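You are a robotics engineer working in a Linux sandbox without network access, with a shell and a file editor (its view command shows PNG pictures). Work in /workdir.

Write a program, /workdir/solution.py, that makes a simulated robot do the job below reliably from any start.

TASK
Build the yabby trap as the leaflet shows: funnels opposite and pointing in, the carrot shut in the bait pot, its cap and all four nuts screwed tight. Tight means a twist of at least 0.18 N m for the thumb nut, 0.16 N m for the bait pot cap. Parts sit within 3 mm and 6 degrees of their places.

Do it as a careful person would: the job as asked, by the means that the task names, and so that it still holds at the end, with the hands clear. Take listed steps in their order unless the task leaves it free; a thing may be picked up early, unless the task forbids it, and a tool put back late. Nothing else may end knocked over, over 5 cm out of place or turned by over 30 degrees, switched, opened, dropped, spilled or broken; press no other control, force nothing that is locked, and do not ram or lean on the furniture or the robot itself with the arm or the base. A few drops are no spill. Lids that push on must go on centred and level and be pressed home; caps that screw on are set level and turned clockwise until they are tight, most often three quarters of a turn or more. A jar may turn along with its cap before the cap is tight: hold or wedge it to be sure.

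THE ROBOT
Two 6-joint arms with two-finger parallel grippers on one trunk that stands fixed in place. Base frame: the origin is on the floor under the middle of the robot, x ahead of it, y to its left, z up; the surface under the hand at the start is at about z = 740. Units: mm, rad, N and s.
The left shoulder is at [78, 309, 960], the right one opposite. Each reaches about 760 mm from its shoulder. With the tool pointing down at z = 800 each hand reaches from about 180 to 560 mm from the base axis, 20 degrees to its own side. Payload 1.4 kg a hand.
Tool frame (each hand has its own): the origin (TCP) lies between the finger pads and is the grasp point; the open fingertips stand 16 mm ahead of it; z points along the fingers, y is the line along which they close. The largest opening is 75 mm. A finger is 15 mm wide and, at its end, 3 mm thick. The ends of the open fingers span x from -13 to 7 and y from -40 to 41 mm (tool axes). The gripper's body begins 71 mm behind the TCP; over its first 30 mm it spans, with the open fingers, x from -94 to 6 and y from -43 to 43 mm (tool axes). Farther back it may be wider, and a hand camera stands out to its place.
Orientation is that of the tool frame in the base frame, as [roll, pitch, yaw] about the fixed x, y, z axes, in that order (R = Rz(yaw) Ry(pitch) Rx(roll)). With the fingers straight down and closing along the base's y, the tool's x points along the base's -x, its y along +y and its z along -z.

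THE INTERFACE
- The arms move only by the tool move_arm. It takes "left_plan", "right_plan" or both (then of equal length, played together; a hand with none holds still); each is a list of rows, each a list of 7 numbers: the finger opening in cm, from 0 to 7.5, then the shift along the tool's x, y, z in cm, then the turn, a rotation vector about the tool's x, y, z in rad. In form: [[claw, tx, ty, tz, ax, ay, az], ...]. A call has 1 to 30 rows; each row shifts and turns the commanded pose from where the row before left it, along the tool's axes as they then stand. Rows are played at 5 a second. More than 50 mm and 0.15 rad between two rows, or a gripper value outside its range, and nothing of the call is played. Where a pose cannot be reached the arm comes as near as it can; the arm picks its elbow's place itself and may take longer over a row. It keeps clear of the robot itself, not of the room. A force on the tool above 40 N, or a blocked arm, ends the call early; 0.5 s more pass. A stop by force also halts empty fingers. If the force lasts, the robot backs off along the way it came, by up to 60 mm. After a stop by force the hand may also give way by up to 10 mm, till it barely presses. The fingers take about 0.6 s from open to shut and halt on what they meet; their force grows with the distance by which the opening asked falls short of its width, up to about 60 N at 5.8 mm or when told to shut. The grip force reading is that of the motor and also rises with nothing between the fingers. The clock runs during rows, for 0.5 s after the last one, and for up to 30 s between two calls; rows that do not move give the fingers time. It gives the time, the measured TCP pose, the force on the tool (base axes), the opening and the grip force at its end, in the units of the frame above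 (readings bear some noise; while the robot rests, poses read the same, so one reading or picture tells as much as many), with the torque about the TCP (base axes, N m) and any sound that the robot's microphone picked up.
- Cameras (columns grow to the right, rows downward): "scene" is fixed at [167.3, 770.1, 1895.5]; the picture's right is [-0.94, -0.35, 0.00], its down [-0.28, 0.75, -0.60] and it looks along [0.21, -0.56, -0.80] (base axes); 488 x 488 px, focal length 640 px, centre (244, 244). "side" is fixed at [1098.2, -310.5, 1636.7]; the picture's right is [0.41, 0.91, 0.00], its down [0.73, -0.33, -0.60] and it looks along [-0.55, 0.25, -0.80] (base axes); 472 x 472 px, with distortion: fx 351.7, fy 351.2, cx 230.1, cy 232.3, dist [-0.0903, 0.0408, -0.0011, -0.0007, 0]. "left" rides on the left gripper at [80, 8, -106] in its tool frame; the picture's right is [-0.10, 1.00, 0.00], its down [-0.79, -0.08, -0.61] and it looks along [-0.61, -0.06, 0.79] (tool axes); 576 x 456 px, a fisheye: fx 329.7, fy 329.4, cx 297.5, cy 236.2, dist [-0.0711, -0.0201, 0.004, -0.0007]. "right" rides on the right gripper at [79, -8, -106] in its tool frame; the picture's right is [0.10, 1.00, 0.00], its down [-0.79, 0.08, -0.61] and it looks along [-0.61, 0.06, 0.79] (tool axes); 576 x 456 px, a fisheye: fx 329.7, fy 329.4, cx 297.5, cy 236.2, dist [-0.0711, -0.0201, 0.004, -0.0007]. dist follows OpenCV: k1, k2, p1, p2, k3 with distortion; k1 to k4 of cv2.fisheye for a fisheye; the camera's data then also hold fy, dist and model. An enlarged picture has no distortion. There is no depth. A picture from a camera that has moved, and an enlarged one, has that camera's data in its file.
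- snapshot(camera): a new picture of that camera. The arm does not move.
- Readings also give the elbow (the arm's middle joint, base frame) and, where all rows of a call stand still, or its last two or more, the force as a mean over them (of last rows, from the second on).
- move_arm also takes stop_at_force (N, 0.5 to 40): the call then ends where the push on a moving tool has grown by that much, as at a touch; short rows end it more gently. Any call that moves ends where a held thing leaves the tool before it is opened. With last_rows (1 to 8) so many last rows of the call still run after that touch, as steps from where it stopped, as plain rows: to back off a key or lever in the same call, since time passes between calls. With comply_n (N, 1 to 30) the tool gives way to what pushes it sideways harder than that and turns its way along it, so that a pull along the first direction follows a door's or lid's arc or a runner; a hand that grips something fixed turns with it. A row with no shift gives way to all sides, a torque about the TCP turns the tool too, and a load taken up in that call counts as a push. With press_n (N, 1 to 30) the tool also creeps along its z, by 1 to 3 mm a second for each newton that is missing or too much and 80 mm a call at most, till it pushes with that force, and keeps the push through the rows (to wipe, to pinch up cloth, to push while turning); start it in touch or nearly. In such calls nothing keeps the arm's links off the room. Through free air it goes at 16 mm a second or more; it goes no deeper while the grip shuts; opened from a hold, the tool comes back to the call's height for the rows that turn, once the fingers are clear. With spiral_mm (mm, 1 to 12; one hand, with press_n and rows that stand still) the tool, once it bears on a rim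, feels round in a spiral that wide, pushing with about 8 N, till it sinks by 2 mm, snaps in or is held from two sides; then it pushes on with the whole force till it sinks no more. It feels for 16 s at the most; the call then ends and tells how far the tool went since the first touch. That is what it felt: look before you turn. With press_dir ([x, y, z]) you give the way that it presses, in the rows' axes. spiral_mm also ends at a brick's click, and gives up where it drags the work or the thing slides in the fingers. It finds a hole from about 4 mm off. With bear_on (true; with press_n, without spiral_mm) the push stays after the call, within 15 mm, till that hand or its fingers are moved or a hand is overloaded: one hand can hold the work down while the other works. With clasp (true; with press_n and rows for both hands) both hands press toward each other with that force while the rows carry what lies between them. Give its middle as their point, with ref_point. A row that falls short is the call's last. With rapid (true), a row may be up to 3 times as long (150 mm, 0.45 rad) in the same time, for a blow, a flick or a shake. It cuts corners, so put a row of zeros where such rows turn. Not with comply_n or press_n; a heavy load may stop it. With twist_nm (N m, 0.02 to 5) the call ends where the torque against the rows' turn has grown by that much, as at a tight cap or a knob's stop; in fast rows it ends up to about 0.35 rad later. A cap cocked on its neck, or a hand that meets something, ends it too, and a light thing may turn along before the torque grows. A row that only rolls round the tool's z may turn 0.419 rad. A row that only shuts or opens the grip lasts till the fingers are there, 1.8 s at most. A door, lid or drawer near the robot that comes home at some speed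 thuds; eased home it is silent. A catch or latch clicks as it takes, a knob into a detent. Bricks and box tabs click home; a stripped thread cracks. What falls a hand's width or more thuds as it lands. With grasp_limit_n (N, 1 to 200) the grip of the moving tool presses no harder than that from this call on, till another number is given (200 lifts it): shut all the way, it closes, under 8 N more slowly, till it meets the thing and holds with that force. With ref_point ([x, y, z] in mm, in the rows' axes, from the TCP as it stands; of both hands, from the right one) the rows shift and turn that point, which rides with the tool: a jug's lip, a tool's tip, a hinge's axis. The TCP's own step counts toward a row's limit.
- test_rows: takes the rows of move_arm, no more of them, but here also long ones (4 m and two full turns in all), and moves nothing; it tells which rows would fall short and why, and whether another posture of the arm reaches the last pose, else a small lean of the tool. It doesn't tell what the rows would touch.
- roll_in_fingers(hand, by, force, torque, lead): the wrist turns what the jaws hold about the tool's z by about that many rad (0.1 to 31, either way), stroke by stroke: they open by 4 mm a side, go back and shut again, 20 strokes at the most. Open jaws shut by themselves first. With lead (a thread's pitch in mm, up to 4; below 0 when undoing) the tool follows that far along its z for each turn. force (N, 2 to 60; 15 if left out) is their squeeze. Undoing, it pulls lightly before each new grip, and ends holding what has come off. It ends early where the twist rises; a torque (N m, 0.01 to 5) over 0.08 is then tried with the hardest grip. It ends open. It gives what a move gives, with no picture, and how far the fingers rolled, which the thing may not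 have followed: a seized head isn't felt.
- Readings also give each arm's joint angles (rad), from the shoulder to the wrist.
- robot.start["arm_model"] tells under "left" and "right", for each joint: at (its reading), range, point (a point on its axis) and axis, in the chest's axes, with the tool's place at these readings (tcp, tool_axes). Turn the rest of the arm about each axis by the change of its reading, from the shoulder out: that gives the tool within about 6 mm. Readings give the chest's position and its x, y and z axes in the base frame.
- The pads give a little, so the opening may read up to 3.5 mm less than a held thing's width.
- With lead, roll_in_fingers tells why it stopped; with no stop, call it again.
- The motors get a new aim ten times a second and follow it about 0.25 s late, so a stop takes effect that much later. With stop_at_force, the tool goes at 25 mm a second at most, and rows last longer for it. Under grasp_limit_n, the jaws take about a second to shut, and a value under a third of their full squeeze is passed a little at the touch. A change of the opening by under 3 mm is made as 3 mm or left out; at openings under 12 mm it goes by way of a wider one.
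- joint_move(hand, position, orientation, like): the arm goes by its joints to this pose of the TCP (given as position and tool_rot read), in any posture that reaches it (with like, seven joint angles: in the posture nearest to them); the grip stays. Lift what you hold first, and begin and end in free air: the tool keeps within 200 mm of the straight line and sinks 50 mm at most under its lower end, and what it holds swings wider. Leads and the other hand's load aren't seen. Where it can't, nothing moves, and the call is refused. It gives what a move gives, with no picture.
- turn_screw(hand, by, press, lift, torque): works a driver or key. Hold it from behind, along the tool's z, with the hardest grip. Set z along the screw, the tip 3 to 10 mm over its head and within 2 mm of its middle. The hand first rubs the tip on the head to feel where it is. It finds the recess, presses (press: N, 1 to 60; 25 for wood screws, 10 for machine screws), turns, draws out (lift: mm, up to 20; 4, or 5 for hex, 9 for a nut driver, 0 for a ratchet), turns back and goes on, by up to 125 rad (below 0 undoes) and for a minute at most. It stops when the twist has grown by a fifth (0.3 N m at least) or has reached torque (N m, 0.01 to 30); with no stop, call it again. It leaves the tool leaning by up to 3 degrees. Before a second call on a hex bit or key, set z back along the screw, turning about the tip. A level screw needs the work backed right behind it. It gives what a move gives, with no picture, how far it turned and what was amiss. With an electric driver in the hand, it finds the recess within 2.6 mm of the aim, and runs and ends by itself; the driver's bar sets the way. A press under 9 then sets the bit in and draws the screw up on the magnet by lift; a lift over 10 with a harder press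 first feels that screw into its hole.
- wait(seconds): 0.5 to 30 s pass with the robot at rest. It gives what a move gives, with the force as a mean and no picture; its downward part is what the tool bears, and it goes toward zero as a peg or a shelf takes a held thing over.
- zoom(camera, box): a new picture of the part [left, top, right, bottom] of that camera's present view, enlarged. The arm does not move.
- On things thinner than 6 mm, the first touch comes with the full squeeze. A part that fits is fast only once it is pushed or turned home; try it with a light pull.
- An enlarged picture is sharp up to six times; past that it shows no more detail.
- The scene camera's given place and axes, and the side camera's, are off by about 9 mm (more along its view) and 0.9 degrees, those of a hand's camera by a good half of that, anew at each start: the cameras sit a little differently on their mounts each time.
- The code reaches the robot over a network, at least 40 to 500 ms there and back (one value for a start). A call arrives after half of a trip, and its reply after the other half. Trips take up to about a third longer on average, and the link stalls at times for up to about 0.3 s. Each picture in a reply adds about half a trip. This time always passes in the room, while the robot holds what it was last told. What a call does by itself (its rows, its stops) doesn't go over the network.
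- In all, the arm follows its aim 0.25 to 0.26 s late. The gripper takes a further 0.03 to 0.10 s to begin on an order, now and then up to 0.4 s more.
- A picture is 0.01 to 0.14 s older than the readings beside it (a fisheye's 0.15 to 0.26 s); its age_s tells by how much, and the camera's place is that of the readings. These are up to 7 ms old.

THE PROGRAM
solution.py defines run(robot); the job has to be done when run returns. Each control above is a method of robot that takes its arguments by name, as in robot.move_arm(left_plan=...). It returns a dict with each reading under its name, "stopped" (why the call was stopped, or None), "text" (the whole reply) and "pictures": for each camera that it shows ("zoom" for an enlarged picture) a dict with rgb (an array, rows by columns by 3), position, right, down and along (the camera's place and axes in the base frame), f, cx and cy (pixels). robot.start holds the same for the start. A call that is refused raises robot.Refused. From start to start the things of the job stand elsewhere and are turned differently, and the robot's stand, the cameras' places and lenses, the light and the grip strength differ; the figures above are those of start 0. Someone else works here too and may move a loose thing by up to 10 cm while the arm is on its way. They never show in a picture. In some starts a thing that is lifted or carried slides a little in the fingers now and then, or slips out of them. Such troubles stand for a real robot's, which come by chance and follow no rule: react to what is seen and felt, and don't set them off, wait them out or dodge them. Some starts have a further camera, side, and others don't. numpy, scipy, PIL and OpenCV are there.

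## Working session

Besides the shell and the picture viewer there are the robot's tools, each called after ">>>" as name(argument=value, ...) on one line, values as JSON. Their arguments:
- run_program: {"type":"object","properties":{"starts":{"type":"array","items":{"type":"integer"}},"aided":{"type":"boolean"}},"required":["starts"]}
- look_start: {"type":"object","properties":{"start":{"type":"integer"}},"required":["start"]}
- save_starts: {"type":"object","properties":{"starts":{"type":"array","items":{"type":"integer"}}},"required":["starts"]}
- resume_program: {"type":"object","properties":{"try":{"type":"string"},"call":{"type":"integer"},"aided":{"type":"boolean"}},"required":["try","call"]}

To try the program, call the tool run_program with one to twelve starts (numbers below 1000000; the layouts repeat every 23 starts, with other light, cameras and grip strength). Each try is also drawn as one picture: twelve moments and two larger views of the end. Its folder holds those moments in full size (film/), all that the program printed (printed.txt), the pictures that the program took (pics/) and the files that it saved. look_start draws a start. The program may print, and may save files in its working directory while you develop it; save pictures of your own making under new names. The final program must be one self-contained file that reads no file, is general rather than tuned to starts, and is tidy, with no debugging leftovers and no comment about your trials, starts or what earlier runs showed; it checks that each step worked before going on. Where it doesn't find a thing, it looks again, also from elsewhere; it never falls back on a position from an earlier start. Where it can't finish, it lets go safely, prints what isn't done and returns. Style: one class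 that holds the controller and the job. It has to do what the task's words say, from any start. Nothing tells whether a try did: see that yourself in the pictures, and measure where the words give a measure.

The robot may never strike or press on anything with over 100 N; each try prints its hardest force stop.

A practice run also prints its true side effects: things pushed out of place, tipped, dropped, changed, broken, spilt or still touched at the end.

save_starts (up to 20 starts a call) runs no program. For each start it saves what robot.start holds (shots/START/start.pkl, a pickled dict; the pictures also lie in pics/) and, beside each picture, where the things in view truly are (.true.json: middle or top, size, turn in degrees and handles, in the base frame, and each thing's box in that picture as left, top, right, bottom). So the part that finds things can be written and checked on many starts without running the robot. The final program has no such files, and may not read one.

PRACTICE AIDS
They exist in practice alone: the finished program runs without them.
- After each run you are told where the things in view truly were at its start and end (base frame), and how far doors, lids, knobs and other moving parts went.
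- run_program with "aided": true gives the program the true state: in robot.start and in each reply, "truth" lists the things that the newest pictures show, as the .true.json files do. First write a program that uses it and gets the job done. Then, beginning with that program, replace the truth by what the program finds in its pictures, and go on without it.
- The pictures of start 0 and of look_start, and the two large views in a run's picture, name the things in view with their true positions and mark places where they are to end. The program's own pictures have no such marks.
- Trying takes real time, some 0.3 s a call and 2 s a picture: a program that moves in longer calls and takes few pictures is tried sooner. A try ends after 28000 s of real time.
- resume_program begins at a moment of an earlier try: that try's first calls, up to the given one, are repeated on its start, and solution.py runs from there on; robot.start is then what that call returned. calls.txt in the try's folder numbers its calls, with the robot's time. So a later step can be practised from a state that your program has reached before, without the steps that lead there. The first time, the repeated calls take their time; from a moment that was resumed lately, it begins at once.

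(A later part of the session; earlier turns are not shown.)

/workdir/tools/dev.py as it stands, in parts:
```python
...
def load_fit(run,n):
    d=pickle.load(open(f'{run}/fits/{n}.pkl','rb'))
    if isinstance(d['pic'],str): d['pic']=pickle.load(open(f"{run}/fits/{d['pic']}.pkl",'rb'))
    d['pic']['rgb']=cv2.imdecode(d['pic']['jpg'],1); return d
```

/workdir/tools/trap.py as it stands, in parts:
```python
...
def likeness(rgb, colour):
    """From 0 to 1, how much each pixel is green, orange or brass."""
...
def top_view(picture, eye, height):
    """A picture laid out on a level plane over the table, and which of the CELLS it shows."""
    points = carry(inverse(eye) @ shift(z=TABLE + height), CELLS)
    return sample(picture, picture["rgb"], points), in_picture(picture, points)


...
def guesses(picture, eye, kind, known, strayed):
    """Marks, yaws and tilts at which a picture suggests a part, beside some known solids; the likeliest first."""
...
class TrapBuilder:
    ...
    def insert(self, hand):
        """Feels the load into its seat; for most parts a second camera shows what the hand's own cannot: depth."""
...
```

```bash
cd /workdir; cat src/g_job.py; grep -n "rim" runs/043_start334/log.txt | head -80
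```

```text
    # -------------------------------------------------------------- the steps of the leaflet

    def site_costs(self, sites, spare):
        """How badly poses of the base suit the work; infinite where they leave less than some mm to spare."""
        corners, funnels = sites[:, None] @ CORNERS, SEATS["funnel wall"]
        walls = shift(z=funnels.rise) @ sites[:, None] @ funnels.places[:, 0]
        front = corners[..., 0, 3].min(1)
        slack = np.min([UPRIGHT_REACH - np.min([out_from(hand, corners) for hand in SIDE], 0).max(1),
                        front - 180,
                        100 * self.reach("left", walls[:, :1] @ WALL_HOLD.grasps)[1].max(1) - 12,
                        100 * self.reach("right", walls[:, 1:] @ HOLDS["take wall"].grasps)[1].max(1) - 8], 0)
        overhang = np.maximum(-self.table_depth[cell_of(corners[..., :3, 3])].min(1), 0)
        costs = 12 / (slack.clip(0) + 2) + np.maximum(213 - front, 0) / 6 + overhang / 25
        return np.where((slack >= spare) & (overhang < 70 - spare), costs, np.inf)

    def place_base(self):
        """Draws the base to where an upright hand can turn every thread and the walls can be put in."""
        x, y, yaw = np.mgrid[300:336:5, -72:73:6, -0.2:0.21:0.04].reshape(3, -1)
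        sites = on_table(x, y, yaw)
        for spare, limit in ((0, 3), (0, 7), (-3, 12), (-6, 20)):
            if self.site_costs(self.pose(self.base)[None], spare)[0] < limit:
                return
            costs = self.site_costs(sites, 6) + np.abs(yaw)
            self.haul(self.base, HOLDS["base"], sites[np.isfinite(costs)], costs[np.isfinite(costs)])
        raise Setback("the base does not stay where it is needed")

    def draw_rim_nearer(self, rim):
        pose = self.pose(rim)
        x, y = np.mgrid[-260:-39:20, -100:101:20].reshape(2, -1)
        goals = shift(x, y) @ pose
        out = np.min([out_from(hand, goals) for hand in SIDE], 0)
        costs = np.hypot(x, 2 * y) / 200 + np.maximum(out - 560, 0) / 25
        costs += np.maximum(-self.table_depth[cell_of((goals[:, None] @ CORNERS)[..., :3, 3])].min(1), 0) / 10
        self.haul(rim, HOLDS["wire"], goals, costs)

    def fetch(self, kind):
        """Picks a part of a kind and gives it a free seat, such that the others can follow."""
        seating = SEATS[kind]
        parts = [part for part in self.parts if part.kind == kind]
        places = [place for place in seating.places
                  if not any(part.done and length(part.seat[:3, 3] - place[0, :3, 3]) < 20 for part in parts)]
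        parts = [part for part in parts if not part.done]
        hold = HOLDS["upright cap" if kind == "cap" else kind]
        for _ in range(3):
            self.recheck()
            base = self.pose(self.base)
            choices = [[self.choose_grasp(part, hold, base @ place, seating.rise) for place in places] for part in parts]
            costs = np.array([[choice.cost if choice else 99 for choice in row] for row in choices])
            row, column = min(zip(*linear_sum_assignment(costs)), key=lambda pair: costs[pair])
            part, choice = parts[row], choices[row][column]
            if choice is None and "wall" in kind:
                choice = self.choose_hand_over(part, base @ places[column], seating.rise)
            if choice is not None:
                break
            near = min(out_from(hand, self.pose(part)) for hand in SIDE) < UPRIGHT_REACH
            if kind == "rim":
                self.draw_rim_nearer(part)
            elif "wall" in kind or not self.set_aside(part, base[None], shared=near):
                raise Setback(f"the {kind} is out of reach")
        else:
            raise Setback(f"the {kind} cannot be brought to its seat")
        self.pick(part, choice)
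        part.seat = inverse(base) @ choice.goal
        if kind == "cap":
            grasp = THREADS[kind].grasp
            part.seat = part.seat @ spin(2, self.sweep(choice.hand, choice.goal, grasp)[0]) @ grasp @ inverse(choice.grasp)
        return part

    def mount(self, kind):
        """Brings one more part of a kind home, or goes on with one that is under way."""
        under_way = [part for part in self.parts if part.kind == kind and part.seat is not None and not part.done]
        part = under_way[0] if under_way else self.fetch(kind)
        hand = self.holder(part)
        if hand and self.arms[hand].hold is HOLDS["give wall"]:
            self.hand_over(hand)
            hand = OTHER[hand]
        if hand:
            self.insert(hand)
        elif self.height_over_seat(part) > 3.5 and kind not in THREADS:
            self.press_again(part)
        if kind in THREADS:
            self.screw(part)
        height = self.height_over_seat(part)
        if height > 3.5:
            raise Setback(f"the {kind} stands {height:.0f} mm too high")
        if kind != "carrot":
            self.base.shape = joined(self.base.shape, part.shape, shift(z=-SEATS[kind].sinks) @ part.seat)
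        part.done = True

    def recover(self):
        """After a setback, frees the hands and looks for what is lost."""
        for hand, arm in self.arms.items():
            if arm.load is None:
                if arm.claw == 0:
                    self.grip(hand, arm.hold.opening, grasp_limit_n=200)
                away = self.tool(hand) @ shift(z=-BACK_OFF)
                if self.room_check(hand)(self.true_joints(hand)) < 20 and self.reach(hand, away)[1] > 0:
                    self.slide(hand, away)
            elif self.over_seat(arm.load, 40):
                clear = self.seat_at(arm.load, SEATS[arm.load.kind].contact + 25)
                self.grip(hand, 0.0, grasp_limit_n=arm.hold.squeeze)
                self.slide(hand, shift(z=max(-self.misses(arm.load, clear)[:, 2].mean(), 0)) @ self.tool(hand))
        self.search()
        for hand, arm in self.arms.items():
            if arm.load is not None and arm.load.seat is None:
                self.put_away(hand)

    def persist(self, step, *arguments):
        """Takes a step, and takes it again after setbacks."""
        for attempt in range(8):
            try:
                if attempt:
                    self.recover()
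                return step(*arguments)
            except Setback as setback:
                last = setback
                print(f"Setback: {setback}.")
        raise last

    def withdraw(self):
        """Leaves what the hands hold on the table and takes them out of the way."""
        for hand, arm in self.arms.items():
            try:
                if arm.load is not None:
                    self.put_away(hand)
                self.rest(hand)
            except Setback as setback:
                print(f"The {hand} hand is not clear: {setback}.")

    def build(self):
        try:
            self.persist(self.survey)
            self.persist(self.place_base)
            for kind in SEATS:
                while any(part.kind == kind and not part.done for part in self.parts):
                    self.persist(self.mount, kind)
            print("The trap is built.")
        except Setback as setback:
            left = [part.kind for part in self.parts if part.kind in SEATS and not part.done]
            print(f"Stopped because {setback}. Not done: {', '.join(left)}.")
        self.withdraw()


def run(robot):
    TrapBuilder(robot).build()
19:   9   13    > confirm right rim@0,0 [313.50 36.50 776.00] 1.57 0.00
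20:  10   13     fit 11 right rim match 0.03 level 0.03 n 200 surprise 3.5 stout -0.0 move [  0.    0.   13.    6.5 -18.9   0.4] LOW
21:  10   13     fit 12 right rim match 0.03 level 0.03 n 196 surprise 2.7 stout 0.0 move [ -0.    0.    8.3   2.2 -16.7  -0.1] LOW
22:  10   13     fit 13 right rim match 0.01 level 0.01 n 195 surprise 2.6 stout 0.3 move [ -0.    0.   -1.3   2.9 -19.8  -0.1] LOW
24:  10   13    > confirm right rim@0,0 [358.50 -68.50 776.00] 1.57 0.00
25:  11   13     fit 14 right rim match 0.10 level 0.10 n 171 surprise 2.8 stout 0.5 move [ -0.    0.   11.5  -2.9 -13.2  -0.1] LOW
26:  11   13     fit 15 right rim match 0.12 level 0.12 n 173 surprise 2.1 stout 0.3 move [ -0.    0.   -0.4  -5.1 -14.1  -0.2] LOW
27:  11   13     fit 16 right rim match 0.12 level 0.12 n 187 surprise 2.3 stout -0.3 move [ 0.   0.  -8.7 -9.1 -7.3  0.4] LOW
29:  11   13    > confirm right rim@0,0 [426.00 -317.50 776.00] 3.14 0.00
30:  12   13     fit 17 right rim match 0.16 level 0.16 n 349 surprise 3.2 stout 0.2 move [-0.1 -0.  14.4 13.2  7.9 -0.8] LOW
31:  12   13     fit 18 right rim match 0.16 level 0.16 n 340 surprise 2.0 stout 0.3 move [-0.1 -0.   2.9 14.7 -1.1 -1. ] LOW
32:  12   13     fit 19 right rim match 0.17 level 0.17 n 346 surprise 2.6 stout 0.1 move [ 0.1 -0.1 -8.7 15.  -8.7  0.8] LOW
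78:  25   25    > confirm right rim@0,1 [637.50 -431.50 776.00] 3.14 0.00
79:  26   25     fit 38 right rim match 0.18 level 0.18 n 251 surprise 3.7 stout 0.4 move [ 0.2  0.7 13.8 -3.  -1.3  7.7] LOW
80:  26   25     fit 39 right rim match 0.19 level 0.19 n 264 surprise 3.1 stout 0.4 move [ -0.    0.7   2.9  -3.6 -10.9   7.2] LOW
81:  26   25     fit 40 right rim match 0.18 level 0.18 n 255 surprise 3.3 stout 0.4 move [ 0.4  0.7 -9.2 -3.   0.1  7.9] LOW
83:  26   25    > confirm right rim@0,1 [427.50 -331.00 776.00] 3.14 0.00
84:  27   25     fit 41 right rim match 0.20 level 0.20 n 220 surprise 2.8 stout 0.4 move [ 0.  -0.  14.6  8.   4.9 -0.3] LOW
85:  27   25     fit 42 right rim match 0.20 level 0.20 n 222 surprise 1.3 stout 0.3 move [ 0.  -0.   3.1  9.1 -0.9 -0.2] LOW
86:  27   25     fit 43 right rim match 0.20 level 0.19 n 220 surprise 1.9 stout 0.5 move [-0.1 -0.  -8.1  8.3 -3.9 -0.4] LOW
100:  30   25   > confirm scene rim@0,1 [690.75 -397.75 776.00] 0.79 0.00
101:  31   25    fit 49 scene rim match 0.07 level 0.07 n 279 surprise 1.0 stout 0.1 move [ 0.   0.1  1.   9.1 -1.5 -0. ] LOW
102:  31   25    fit 50 scene rim match 0.06 level 0.06 n 279 surprise 1.4 stout -0.2 move [-0.  -0.  -4.4 12.7 -2.7  0. ] LOW
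103:  31   25    fit 51 scene rim match 0.07 level 0.07 n 277 surprise 0.9 stout -0.5 move [-0.   0.  -2.7  3.8 -3.3  0.2] LOW
105:  31   25   > confirm scene rim@0,1 [360.97 73.12 776.00] 0.24 0.00
106:  32   25    fit 52 scene rim match 0.19 level 0.19 n 275 surprise 4.9 stout 1.2 move [  0.    0.4  -3.  -49.1 -13.7   1.5] LOW
107:  32   25    fit 53 scene rim match 0.21 level 0.21 n 273 surprise 4.6 stout 0.6 move [  0.    0.2 -11.1 -47.4  -3.7   0.7] LOW
108:  32   25    fit 54 scene rim match 0.07 level 0.07 n 220 surprise 1.1 stout -0.4 move [ 0.  -0.  -2.3  9.9 -2.1 -0.4] LOW
110:  32   25   > confirm scene rim@0,1 [408.00 -34.00 776.00] 3.14 0.00
111:  33   25    fit 55 scene rim match 0.10 level 0.09 n 198 surprise 1.3 stout -0.3 move [ 0.   0.  -2.6  0.3 -8.6  0.1] LOW
112:  33   25    fit 56 scene rim match 0.18 level 0.18 n 197 surprise 2.5 stout 0.4 move [  0.1   0.1   3.3 -25.4  -0.9  -0.2] LOW
113:  33   25    fit 57 scene rim match 0.23 level 0.23 n 186 surprise 4.7 stout 1.0 move [  0.1   0.1  -9.2 -28.4 -27.8  -0.3] LOW
115:  33   25   > confirm scene rim@0,1 [480.00 -295.00 776.00] 3.14 0.00
116:  34   25    fit 58 scene rim match 0.11 level 0.11 n 245 surprise 2.0 stout -0.5 move [  0.   -0.    0.2  -2.9 -18.2   0.3] LOW
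117:  34   25    fit 59 scene rim match 0.26 level 0.27 n 239 surprise 4.6 stout 0.6 move [  0.2   0.1   3.5 -19.5 -41.9   1.7] LOW
118:  34   25    fit 60 scene rim match 0.31 level 0.31 n 249 surprise 4.9 stout 0.8 move [  0.2   0.1  -8.3 -35.8 -35.9   1.1] LOW
155:  41   25   > confirm side rim@-2,0 [424.50 -325.00 776.00] 3.14 0.00
156:  42   25    fit 82 side rim match 0.22 level 0.22 n 204 surprise 3.0 stout 0.4 move [ 0.1  0.1 14.3 13.7 -0.6  1.7] LOW
157:  42   25    fit 83 side rim match 0.22 level 0.22 n 207 surprise 1.5 stout 0.3 move [ 0.1  0.   2.8 12.9 -0.5  1.4] LOW
158:  42   25    fit 84 side rim match 0.23 level 0.23 n 204 surprise 2.2 stout 0.5 move [ 0.   0.  -8.5 12.1 -5.4  1.3] LOW
169:  45   45    > confirm left rim@-3,0 [355.50 -26.50 776.00] 2.36 0.00
170:  46   45     fit 89 left rim match 0.06 level 0.06 n 231 surprise 3.0 stout 0.3 move [ -0.   -0.   -0.4 -20.9 -15.7   0. ] LOW
171:  46   45     fit 90 left rim match 0.10 level 0.10 n 238 surprise 2.1 stout 0.0 move [ -0.   -0.   -0.9 -19.8  -2.   -0.2] LOW
172:  46   45     fit 91 left rim match 0.08 level 0.08 n 263 surprise 1.4 stout -0.3 move [ 0.   0.  -6.2 -4.3  4.1  0.1] LOW
174:  46   45    > confirm left rim@-3,0 [312.00 77.00 776.00] 1.57 0.00
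175:  47   45     fit 92 left rim match 0.16 level 0.16 n 251 surprise 2.7 stout 0.0 move [ 0.   0.  11.3 -8.6  9.7  0.1] LOW
176:  47   45     fit 93 left rim match 0.17 level 0.17 n 255 surprise 1.8 stout -0.2 move [ 0.   0.  -0.2 -6.6 11.3  0.1] LOW
177:  47   45     fit 94 left rim match 0.12 level 0.12 n 236 surprise 3.1 stout 0.2 move [ -0.    0.   -8.4 -15.4 -17.1   0. ] LOW
194:  51   56    > confirm left rim@-3,0 [319.50 47.00 776.00] 1.57 0.00
195:  52   56     fit 102 left rim match 0.06 level 0.06 n 241 surprise 3.1 stout 0.2 move [-0.  -0.  12.1 18.5  1.2 -0.1] LOW
196:  52   56     fit 103 left rim match 0.08 level 0.08 n 238 surprise 2.6 stout 0.2 move [ -0.   -0.    3.2  16.4 -11.9  -0. ] LOW
197:  52   56     fit 104 left rim match 0.09 level 0.08 n 240 surprise 3.0 stout 0.1 move [ -0.   -0.   -7.5  16.  -14.7  -0. ] LOW
206:  56   67    > confirm left rim@-2,0 [647.96 -339.76 776.00] 1.74 0.00
207:  57   67     fit 109 left rim match 0.42 level 0.41 n 229 surprise 2.7 stout 0.8 move [ 0.   0.   4.9 51.8 13.4  0.1] LOW
208:  57   67     fit 110 left rim match 0.53 level 0.53 n 234 surprise 5.2 stout 0.4 move [ 0.1  0.4 -6.8 57.6  4.7  3. ]
209:  57   67     fit 111 left rim match 0.45 level 0.45 n 257 surprise 6.0 stout 0.8 move [  0.   -0.  -17.9 103.7 -24.3   0.1]
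211:  57   67    > confirm left rim@-2,0 [450.00 -247.00 776.00] 1.57 0.00
212:  58   67     fit 112 left rim match 0.24 level 0.24 n 208 surprise 4.0 stout 1.5 move [  0.    0.1  13.5  -4.1 -19.5   0.4] LOW
213:  58   67     fit 113 left rim match 0.27 level 0.27 n 205 surprise 3.6 stout 1.6 move [ -0.    0.1   3.3  -9.7 -20.5   0.4] LOW
214:  58   67     fit 114 left rim match 0.25 level 0.25 n 205 surprise 3.6 stout 1.7 move [ -0.    0.1  -8.2 -13.4 -15.8   0.2] LOW
216:  58   67    > confirm left rim@-2,0 [385.50 -5.50 776.00] 1.57 0.00
217:  59   67     fit 115 left rim match 0.10 level 0.10 n 142 surprise 3.9 stout -0.0 move [ 0.  -0.  -2.5 49.5  1.9  0. ] LOW
218:  59   67     fit 116 left rim match 0.10 level 0.10 n 122 surprise 3.2 stout 0.4 move [ -0.    0.    1.4 -37.5  16.1  -0. ] LOW
219:  59   67     fit 117 left rim match 0.08 level 0.08 n 117 surprise 2.5 stout -0.0 move [  0.    0.   10.8 -18.9   2.8   0. ] LOW
236:  63   78    > confirm left rim@-2,0 [579.00 323.00 776.00] 1.57 0.00
237:  64   78     fit 125 left rim match 0.29 level 0.29 n 155 surprise 2.4 stout 0.2 move [-0.   0.  10.3 10.7  3.7 -0.1] LOW
238:  64   78     fit 126 left rim match 0.29 level 0.29 n 162 surprise 2.3 stout 0.5 move [ -0.   -0.   -1.1 -15.4   2.1   0.1] LOW
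239:  64   78     fit 127 left rim match 0.30 level 0.30 n 165 surprise 2.9 stout 0.3 move [ -0.   -0.  -12.6 -12.    4.5   0.1] LOW
241:  64   78    > confirm left rim@-2,0 [797.70 58.40 776.00] 2.68 0.00
242:  65   78     fit 128 left rim match 0.24 level 0.24 n 178 surprise 2.4 stout 0.2 move [-0.   0.   8.8  9.8 -9.6  0.1] LOW
243:  65   78     fit 129 left rim match 0.26 level 0.26 n 185 surprise 2.7 stout 1.0 move [ -0.    0.   -2.6 -31.1  -9.1   0.4] LOW
244:  65   78     fit 130 left rim match 0.27 level 0.27 n 198 surprise 4.7 stout 0.6 move [  0.1   0.    1.5 -61.4  -7.8   0. ] LOW
254:  68   87    > confirm right rim@0,3 [621.00 -416.50 776.00] 3.14 0.00
255:  69   87     fit 135 right rim match 0.24 level 0.24 n 174 surprise 4.0 stout 0.2 move [  0.1   0.2  13.   -8.3 -18.4   2. ] LOW
256:  69   87     fit 136 right rim match 0.26 level 0.26 n 175 surprise 3.4 stout 0.1 move [  0.2   0.2   1.9 -12.2 -16.5   2.1] LOW
257:  69   87     fit 137 right rim match 0.23 level 0.23 n 177 surprise 3.0 stout 0.2 move [  0.2   0.1  -9.3 -14.   -4.1   2.1] LOW
259:  69   87    > confirm right rim@0,3 [353.25 -61.75 776.00] 0.79 0.00
260:  70   87     fit 138 right rim match 0.06 level 0.06 n 241 surprise 2.9 stout 0.5 move [-0.  -0.   8.9 20.7  6.3 -0.2] LOW
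261:  70   87     fit 139 right rim match 0.06 level 0.06 n 254 surprise 1.5 stout -0.5 move [-0.  -0.   5.9  2.8 -6.  -0.2] LOW
262:  70   87     fit 140 right rim match 0.07 level 0.07 n 233 surprise 2.6 stout -0.0 move [ 0.  -0.  -8.  16.6 -9.5 -0.1] LOW
```

```bash
cd /workdir; grep -n "confirm .* rim" runs/043_start334/log.txt | wc -l; grep -n "rim match" runs/043_start334/log.txt | grep -v LOW | head -20; for r in runs/04[0-3]_start*; do echo -n "$r: "; grep -c "confirm .* rim" $r/log.txt; done | tr '\n' ' '; ls shots | tr '\n' ' '; cat /tmp/w2.py; cat tools/dev.py
```

```text
97
208:  57   67     fit 110 left rim match 0.53 level 0.53 n 234 surprise 5.2 stout 0.4 move [ 0.1  0.4 -6.8 57.6  4.7  3. ]
209:  57   67     fit 111 left rim match 0.45 level 0.45 n 257 surprise 6.0 stout 0.8 move [  0.   -0.  -17.9 103.7 -24.3   0.1]
727: 197  221      fit 398 side rim match 0.98 level 0.97 n 173 surprise 4.6 stout 0.5 move [ -0.1  -0.   14.1  -0.3 -28.   -1.7]
728: 197  221      fit 399 side rim match 0.98 level 0.97 n 173 surprise 3.9 stout 0.5 move [ -0.1  -0.    2.7  -5.8 -27.4  -1.7]
729: 197  221      fit 400 side rim match 0.98 level 0.97 n 174 surprise 4.1 stout 0.5 move [ -0.1   0.   -8.8 -11.1 -25.7  -1.6]
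783: 226  285     fit 419 scene rim match 0.98 level 0.97 n 78 surprise 2.6 stout 0.1 move [ 0.1  0.  -0.1  0.9  0.4  0.6]
784: 226  285     fit 420 side rim match 0.99 level 0.97 n 35 surprise 0.3 stout -0.0 move [-0.   0.   0.  -0.1 -0.1 -0.1]
826: 242  320     fit 447 scene rim match 0.98 level 0.97 n 78 surprise 2.6 stout 0.1 move [ 0.1  0.  -0.1  0.9  0.4  0.6]
827: 242  320     fit 448 side rim match 0.99 level 0.96 n 35 surprise 0.3 stout -0.0 move [-0.   0.   0.  -0.1 -0.1 -0.1]
869: 258  346     fit 475 scene rim match 0.97 level 0.96 n 78 surprise 2.6 stout 0.1 move [ 0.1  0.  -0.1  0.9  0.4  0.6]
870: 258  346     fit 476 side rim match 0.97 level 0.95 n 38 surprise 0.4 stout 0.1 move [-0.   0.   0.  -0.2 -0.1 -0.2]
926: 283  378     fit 505 scene rim match 0.98 level 0.96 n 78 surprise 2.6 stout 0.1 move [ 0.1  0.  -0.1  0.9  0.4  0.6]
927: 283  378     fit 506 side rim match 0.97 level 0.95 n 38 surprise 0.4 stout 0.1 move [-0.   0.   0.  -0.2 -0.1 -0.2]
995: 306  413     fit 544 scene rim match 0.98 level 0.97 n 78 surprise 2.6 stout 0.1 move [ 0.1  0.  -0.1  0.9  0.4  0.6]
996: 306  413     fit 545 side rim match 0.98 level 0.97 n 74 surprise 0.4 stout 0.1 move [-0.  -0.   0.  -0.2 -0.1 -0.2]
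1086: 351  515     fit 586 scene rim match 0.98 level 0.96 n 78 surprise 2.6 stout 0.1 move [ 0.1  0.  -0.1  0.9  0.4  0.6]
1087: 351  515     fit 587 side rim match 0.98 level 0.97 n 74 surprise 0.4 stout 0.1 move [-0.  -0.   0.  -0.2 -0.1 -0.2]
1174: 390  588     fit 623 scene rim match 0.98 level 0.97 n 78 surprise 2.5 stout 0.1 move [ 0.   0.  -0.1  0.8  0.4  0.6]
1175: 390  588     fit 624 side rim match 0.87 level 0.84 n 26 surprise 0.2 stout -0.0 move [-0.   0.   0.  -0.1 -0.  -0.1]
1250: 421  643     fit 657 scene rim match 0.98 level 0.97 n 78 surprise 2.5 stout 0.1 move [ 0.   0.  -0.1  0.9  0.4  0.5]
runs/040_start0: 0 runs/041_start327: 3 runs/041_start328: 2 runs/041_start329: 3 runs/041_start330: 4 runs/041_start331: 316 runs/041_start345: 1 runs/041_start346: 4 runs/041_start348: 35 runs/041_start349: 1 runs/041_start362: 7 runs/041_start363: 4 runs/041_start367: 2 runs/042_start299: 3 runs/042_start300: 4 runs/042_start301: 3 runs/042_start303: 1 runs/042_start305: 5 runs/042_start307: 6 runs/042_start310: 3 runs/042_start311: 7 runs/043_start332: 1 runs/043_start333: 4 runs/043_start334: 97 runs/043_start335: 1 runs/043_start336: 4 runs/043_start337: 5 runs/043_start338: 1 runs/043_start339: 5 runs/043_start340: 4 runs/043_start341: 1 runs/043_start342: 4 runs/043_start343: 4 0 1 10 11 12 13 14 15 16 17 18 19 2 20 21 22 23 24 25 3 4 5 6 7 8 9 import sys; sys.path.insert(0,'/workdir/tools')
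from dev import *
ims=[]
for a in sys.argv[3:]:
    r,n=a.split(':'); import glob; run=sorted(glob.glob('/workdir/runs/*start'+r))[-1] if '_' not in r else '/workdir/runs/'+r
    d=load_fit(run,n); f=d['fit']; im=overlay(d['pic'],f,1)
    S=int(sys.argv[2]); im=cv2.resize(im,(S,int(S*.8)),interpolation=cv2.INTER_AREA); cv2.putText(im,a+(' %.2f'%f.match if f else ''),(5,18),0,.55,(255,255,0),2); ims.append(im)
c=int(sys.argv[1])
while len(ims)%c: ims.append(ims[0]*0)
cv2.imwrite('/workdir/v/z.png',np.vstack([np.hstack(ims[i:i+c]) for i in range(0,len(ims),c)])[...,::-1])
"""development wrapper: logging, overlays, truth"""
import sys,os,pickle,time,copy,functools,traceback
import trap
trap.cv2.setNumThreads(1)
from trap import *
np.set_printoptions(precision=1,suppress=True,linewidth=220)
KIND={'yabby trap base':'base','corner post':'post','mesh wall':'mesh wall','funnel wall':'funnel wall','carrot chunk':'carrot','top rim':'rim','thumb nut':'nut','bait pot cap':'cap'}
def overlay(picture,fit,s=1):
    im=np.ascontiguousarray(picture['rgb']).copy()
    if s!=1: im=cv2.resize(im,None,fx=s,fy=s,interpolation=cv2.INTER_CUBIC)
    if fit is not None:
        for u,a in zip(fit.pixels,fit.agrees):
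            cv2.circle(im,(int((u[0]+.5)*s*8-4),int((u[1]+.5)*s*8-4)),10,(0,255,0) if a>.4 else (255,0,255),-1,cv2.LINE_AA,3)
    return im
_fit=trap.fit_edges
LAST={}
def logged_fit(picture,model,expected,spread,scenery):
    t=time.process_time(); fit=_fit(picture,model,expected,spread,scenery); LAST.update(fit=fit,expected=expected,spread=spread,scenery=scenery,t=time.process_time()-t); return fit
trap.fit_edges=logged_fit
LOG=[None]
def brief(v):
    if isinstance(v,Body): return v.kind+'@%d,%d'%tuple(ME[0].pose(v)[:2,3])
    if isinstance(v,np.ndarray):
        if v.shape==(4,4): return 'P(%.0f %.0f %.0f y%.0f t%.0f)'%(*v[:3,3],np.degrees(heading(v)),np.degrees(np.arccos(min(1,abs(v[2,2])))))
        return str(v.ravel()) if v.size<=12 else 'A%s'%(v.shape,)
    if isinstance(v,SimpleNamespace):
        if hasattr(v,'grasp'): return 'choice(%s tilt %.0f at %s goal %s cost %.2f)'%(v.hand,np.degrees(np.arccos(-v.grasp[2,2])),v.grasp[:3,3],brief(getattr(v,'goal',None)),getattr(v,'cost',0))
        return 'ns'
    if isinstance(v,(list,tuple)): return '['+' '.join(map(brief,v))+']'
    if isinstance(v,float): return '%.2f'%v
    if callable(v): return v.__name__
    return str(v)
ME=[None]
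class Dev(TrapBuilder):
    drop_in=None; nfit=0; ncall=0; dump=True; depth=0; saving=True; check=True
    def __init__(s,robot):
        ME[0]=s; super().__init__(robot)
    def log(s,*a):
        if LOG[0] is None: LOG[0]=open('log.txt','w',buffering=1)
        print('%4d %4.0f'%(s.ncall,s.reply['time']),' '*s.depth,*a,file=LOG[0])
    def call(s,control,**k):
        s.ncall+=1; key=[n for n in k if n.endswith('_plan') and s.arms[n[:-5]].load is not None]
        if s.drop_in is not None and key and len(k[key[0]])>s.drop_in:
            h=key[0][:-5]; rows=(k[key[0]]+[[0]*7]*3)[:s.drop_in+3]
            rows=[[min(7.5,s.arms[h].gap/10+1.2) if i>=s.drop_in else row[0],*row[1:]] for i,row in enumerate(rows)]
            super().call(control,**{key[0]:rows+[[rows[-1][0]]+[0]*6]*2}); s.ncall+=1
            super().call(control,**{key[0]:[[0]*7]*2}); s.drop_in=None; r='INJECTED the held thing left the tool'
        else:
            if s.drop_in is not None and key: s.drop_in-=len(k[key[0]])
            r=super().call(control,**k)
        if r: s.log('STOPPED',control,r)
        extra=[l for l in s.reply['text'].split('\n') if l and not l.startswith(('left','right','chest','time'))]
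        extra=[l for l in extra if not l.startswith(('stops so far','stopped in'))]+[l for l in s.reply['text'].split('\n') if 'reach' in l and l not in extra]
        if extra: s.log('TEXT',*extra)
        return r
    def picture(s,camera,box=None):
        s.ncall+=1; p=super().picture(camera,box); p['n']=s.ncall; return p
    def match(s,picture,body):
        fit=super().match(picture,body); s.nfit+=1
        txt='none' if fit is None else 'match %.2f level %.2f n %d surprise %.1f stout %.1f move %s'%(fit.match,fit.level_match,fit.points,fit.surprise,fit.stout,twist(inverse(LAST['expected'])@fit.pose)*[57.3,57.3,57.3,1,1,1])
        s.log('fit %d %s %s %s%s'%(s.nfit,picture['camera'],body.kind,txt,' LOW' if fit is not None and (fit.match<.45 or fit.surprise>6) else ''))
        if s.dump:
            os.makedirs('fits',exist_ok=True); h=picture['camera']; n=picture.get('n',0)
            if not os.path.exists('fits/p%d%s.pkl'%(n,h)):
                pic={k:v for k,v in picture.items() if k not in('features','rgb')}; pic['jpg']=cv2.imencode('.jpg',np.ascontiguousarray(picture['rgb']),[1,93,cv2.IMWRITE_JPEG_SAMPLING_FACTOR,cv2.IMWRITE_JPEG_SAMPLING_FACTOR_444])[1]
                pickle.dump(pic,open('fits/p%d%s.pkl'%(n,h),'wb'))
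            pickle.dump(dict(pic='p%d%s'%(n,h),kind=body.kind,built=[(p.kind,p.seat) for p in s.parts if p.done],camera=s.pose(s.cameras[h]),world=s.pose(body),**LAST),open('fits/%d.pkl'%s.nfit,'wb'))
        return fit
    def show(s,h,tag=''):
        a=s.arms[h]; r=s.reply
        s.log(tag,h[0],'tcp',s.tool(h)[:3,3],'lag',np.round((a.aim-a.joints)*1000).astype(int),'F',r[h+'_force'],'T',r[h+'_ft_torque'],'gap',r[h+'_finger_gap'],r[h+'_grip_force'])
    def follow(s,hand,path,*a,**k):
        r=super().follow(hand,path,*a,**k)
        if not k.get('free',True): s.show(hand,'pushed miss %s'%(links(hand,s.true_joints(hand))[6]-links(hand,np.array(path)[-1])[6])[:3,3])
        return r
    def grip(s,hand,claw,*a,**k):
        r=super().grip(hand,claw,*a,**k); s.show(hand,'grip %.0f'%claw); return r
    def survey(s):
        if s.table_depth is None: super().survey()
    def persist(s,step,*a):
        r=super().persist(step,*a)
        if s.saving: s.save('s%d'%s.ncall)
        return r
    def state(s):
        for h,a in s.arms.items(): s.log(h,'root',twist(shift(-60,-300*SIDE[h],-960)@s.pose(a.root))*[1e3,1e3,1e3,1,1,1],'off',a.errors[0]*1000,'flex',a.errors[2]*1000,'back',a.errors[3]*1000,'sag',a.sag*1000,'tool',twist(a.tool.local)*[1e3,1e3,1e3,1,1,1],'mount',twist(inverse(a.mount)@s.cameras[h].local)*[1e3,1e3,1e3,1,1,1])
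    def beliefs(s):
        out=[]
        for p in s.parts:
            e=p.shape.edges[:,:2].reshape(-1,3); c=carry(s.pose(p),[(e.min(0)+e.max(0))/2])[0]
            out.append((p.kind,p.known,c.tolist(),float(np.degrees(heading(s.pose(p))))))
        return out
    def save(s,name='state'):
        d={k:v for k,v in s.__dict__.items() if k not in('robot',)}; d['reply']={k:v for k,v in s.reply.items() if k!='pictures'}
        d['lenses']={c:{k:v for k,v in p.items() if k!='features'} for c,p in s.lenses.items()}; d['beliefs_']=s.beliefs()
        pickle.dump(d,open(name+'.pkl','wb')); s.log('SAVED',name); s.state()
    @classmethod
    def load(cls,robot,path):
        s=cls.__new__(cls); s.__dict__.update(pickle.load(open(path,'rb'))); s.robot=robot; ME[0]=s; s.depth=0
        for b in s.bodies: b.shape=SHAPES.get(b.kind)
        for p in s.parts:
            if p.done and p.kind!='carrot': s.base.shape=joined(s.base.shape,p.shape,shift(z=-SEATS[p.kind].sinks)@p.seat)
        return s
def wrap_method(name):
    def method(s,*a,**k):
        s.log('>',name,*map(brief,a),*['%s=%s'%(n,brief(v)) for n,v in k.items()]); s.depth+=1; t=time.process_time()
        try: r=getattr(super(Dev,s),name)(*a,**k)
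        except Setback as e:
            s.depth-=1; s.log('<',name,'SETBACK',e); raise
        s.depth-=1; t=time.process_time()-t
        if r is not None or t>3: s.log('<',name,brief(r),'cpu %.0f'%t if t>3 else '')
        return r
    method.__name__=name; setattr(Dev,name,method)
for name in 'look look_out search confirm calibrate rest go view take release put_down set_aside plan_haul haul hand_over wiggle aim_at lower insert stands_twist screw height_over_seat place_base draw_rim_nearer fetch mount recover put_away recheck lose tap_in is_caught has_entered thread_on rock_in turn_over press_again seek_wall'.split():
    if hasattr(TrapBuilder,name): wrap_method(name)
def load_fit(run,n):
    d=pickle.load(open(f'{run}/fits/{n}.pkl','rb'))
    if isinstance(d['pic'],str): d['pic']=pickle.load(open(f"{run}/fits/{d['pic']}.pkl",'rb'))
    d['pic']['rgb']=cv2.imdecode(d['pic']['jpg'],1); return d
```

```bash
cd /workdir; ls runs/043_start334 | head -30; cat runs/043_start334/printed.txt | head -40; ls runs/043_start334/pics | head -20
```

```text
calls.txt
film
film.png
fits
log.txt
pics
printed.txt
s1102.pkl
s1216.pkl
s224.pkl
s281.pkl
s304.pkl
s349.pkl
s388.pkl
s419.pkl
s450.pkl
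s482.pkl
s518.pkl
s554.pkl
s590.pkl
s639.pkl
s713.pkl
s894.pkl
s999.pkl
solution.py
Setback: the rim is nowhere to be seen.
Setback: the rim was missed by the fingers.
Setback: the rim is not where it was.
The trap is built.
1219 calls 2176 s; cpu 176
000_left.json
000_left.png
000_right.json
000_right.png
000_scene.json
000_scene.png
000_side.json
000_side.png
003_left.json
003_left.png
004_zoom.json
004_zoom.png
007_left.json
007_left.png
010_right.json
010_right.png
011_zoom.json
011_zoom.png
013_zoom.json
013_zoom.png
```

```bash
cd /workdir; python3 /tmp/w2.py 3 520 043_start334:39 043_start334:110 043_start334:136 043_start334:50 043_start334:399 043_start334:419; cat runs/041_start331/printed.txt | head; cat runs/041_start348/printed.txt | head
```

```text
Setback: the rim is not where it was left.
Setback: the rim is nowhere to be seen.
Setback: the rim is nowhere to be seen.
Setback: the rim is nowhere to be seen.
Setback: the rim is nowhere to be seen.
Setback: the rim is nowhere to be seen.
Setback: the rim is nowhere to be seen.
Setback: the rim is nowhere to be seen.
Stopped because the rim is nowhere to be seen. Not done: rim, cap, carrot, nut, nut, nut, nut, post, post, post, post, mesh wall, mesh wall, funnel wall, funnel wall.
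653 calls 823 s; cpu 266
Setback: the nut is not where it was.
The trap is built.
1073 calls 2231 s; cpu 134
```

View /workdir/v/z.png

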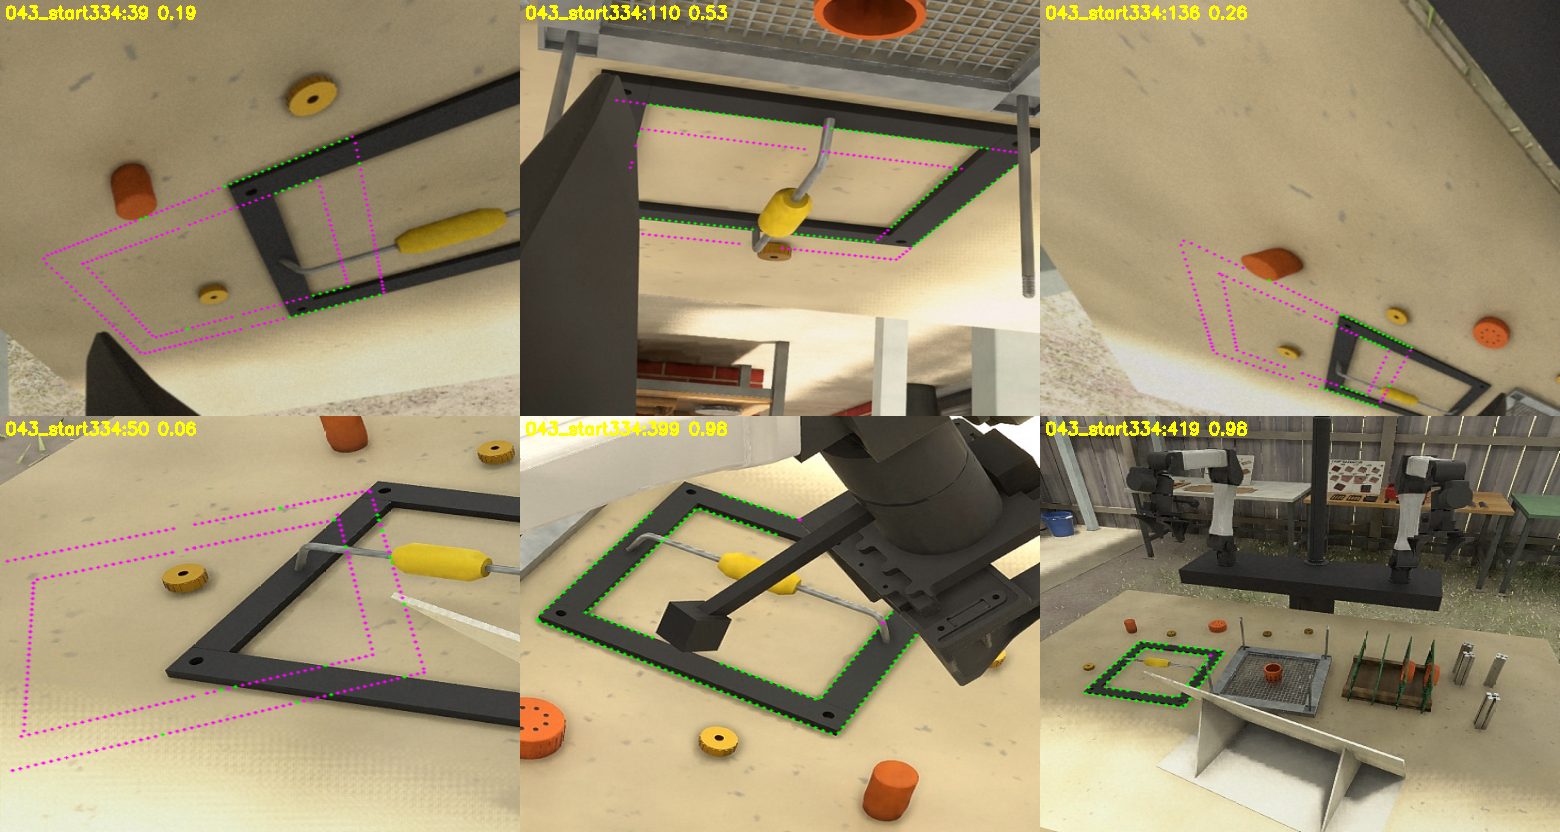

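```bash
cd /workdir; cat > /tmp/r1.py <<'E'
import sys; sys.path.insert(0,'/workdir/tools')
from dev import *
import glob
ims=[]
for a in sys.argv[1:]:
    r,n=a.split(':'); d=load_fit('/workdir/runs/'+r,n); pic=d['pic']; eye=d['camera']
    rgb,seen=top_view(pic,eye,36)
    lk=likeness(rgb,'brass'); orange=likeness(rgb,'orange')>0.6
    sub=lambda im: im[130:330,100:400]
    m=np.dstack([lk*255,(lk>0.5)*255,orange*255]).astype(np.uint8)
    ims.append(cv2.resize(np.hstack([sub(rgb),sub(m)]),None,fx=2,fy=2,interpolation=cv2.INTER_NEAREST))
    print(a,[ (np.round(g[0]),round(g[1],2)) for g in guesses(pic,eye,'rim',[],False)])
cv2.imwrite('/workdir/v/z.png',np.vstack(ims)[...,::-1])
E
grep -n "fit .* \(right\|scene\|side\) base" runs/043_start334/log.txt | head -8; python3 /tmp/r1.py 043_start334:419 043_start334:420 043_start334:39
```

```text
18:   9   13    fit 10 right base match 0.75 level 0.84 n 173 surprise 4.1 stout 0.3 move [ -0.5  -6.   -2.5  34.3 -17.6  49.1]
77:  25   25    fit 37 right base none
99:  30   25   fit 48 scene base match 0.85 level 0.82 n 163 surprise 1.4 stout -0.0 move [-0.3  0.1  0.3  9.2  1.2  1.1]
147:  40   25   fit 76 side base match 0.95 level 0.92 n 25 surprise 1.0 stout 0.4 move [ -0.3   0.   -0.5   6.4 -15.1  -4.3]
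253:  68   87    fit 134 right base match 0.74 level 0.81 n 159 surprise 3.7 stout 0.4 move [ 0.2  0.1  0.1 -4.4  9.2 -1. ]
278:  74   96    fit 147 right base match 0.80 level 0.77 n 323 surprise 2.9 stout -0.3 move [ 0.4 -0.3 -0.1 -4.7  4.9 -1.2]
290:  79  109    fit 154 right base match 0.80 level 0.81 n 256 surprise 1.6 stout -0.1 move [ 0.  -0.3  0.1 -0.2  2.2  1.2]
298:  83  119    fit 158 right base match 0.80 level 0.87 n 148 surprise 1.3 stout 0.4 move [ 0.  -0.1  0.1 -0.3  1.2  0.7]
043_start334:419 [(array([485., 266., 776.]), 1.45), (array([ 686., -402.,  776.]), 0.79), (array([363.,  74., 776.]), 0.32), (array([406., -34., 776.]), 3.14), (array([ 476., -295.,  776.]), 3.14), (array([488., 306., 776.]), 3.14)]
043_start334:420 [(array([573., 221., 776.]), 0.62), (array([ 632., -433.,  776.]), 3.14), (array([ 420., -328.,  776.]), 3.14), (array([708., 416., 776.]), 1.57), (array([706., 358., 776.]), 1.57), (array([628., 479., 776.]), 3.14)]
043_start334:39 [(array([ 638., -433.,  776.]), 3.14), (array([ 429., -331.,  776.]), 3.14)]
```

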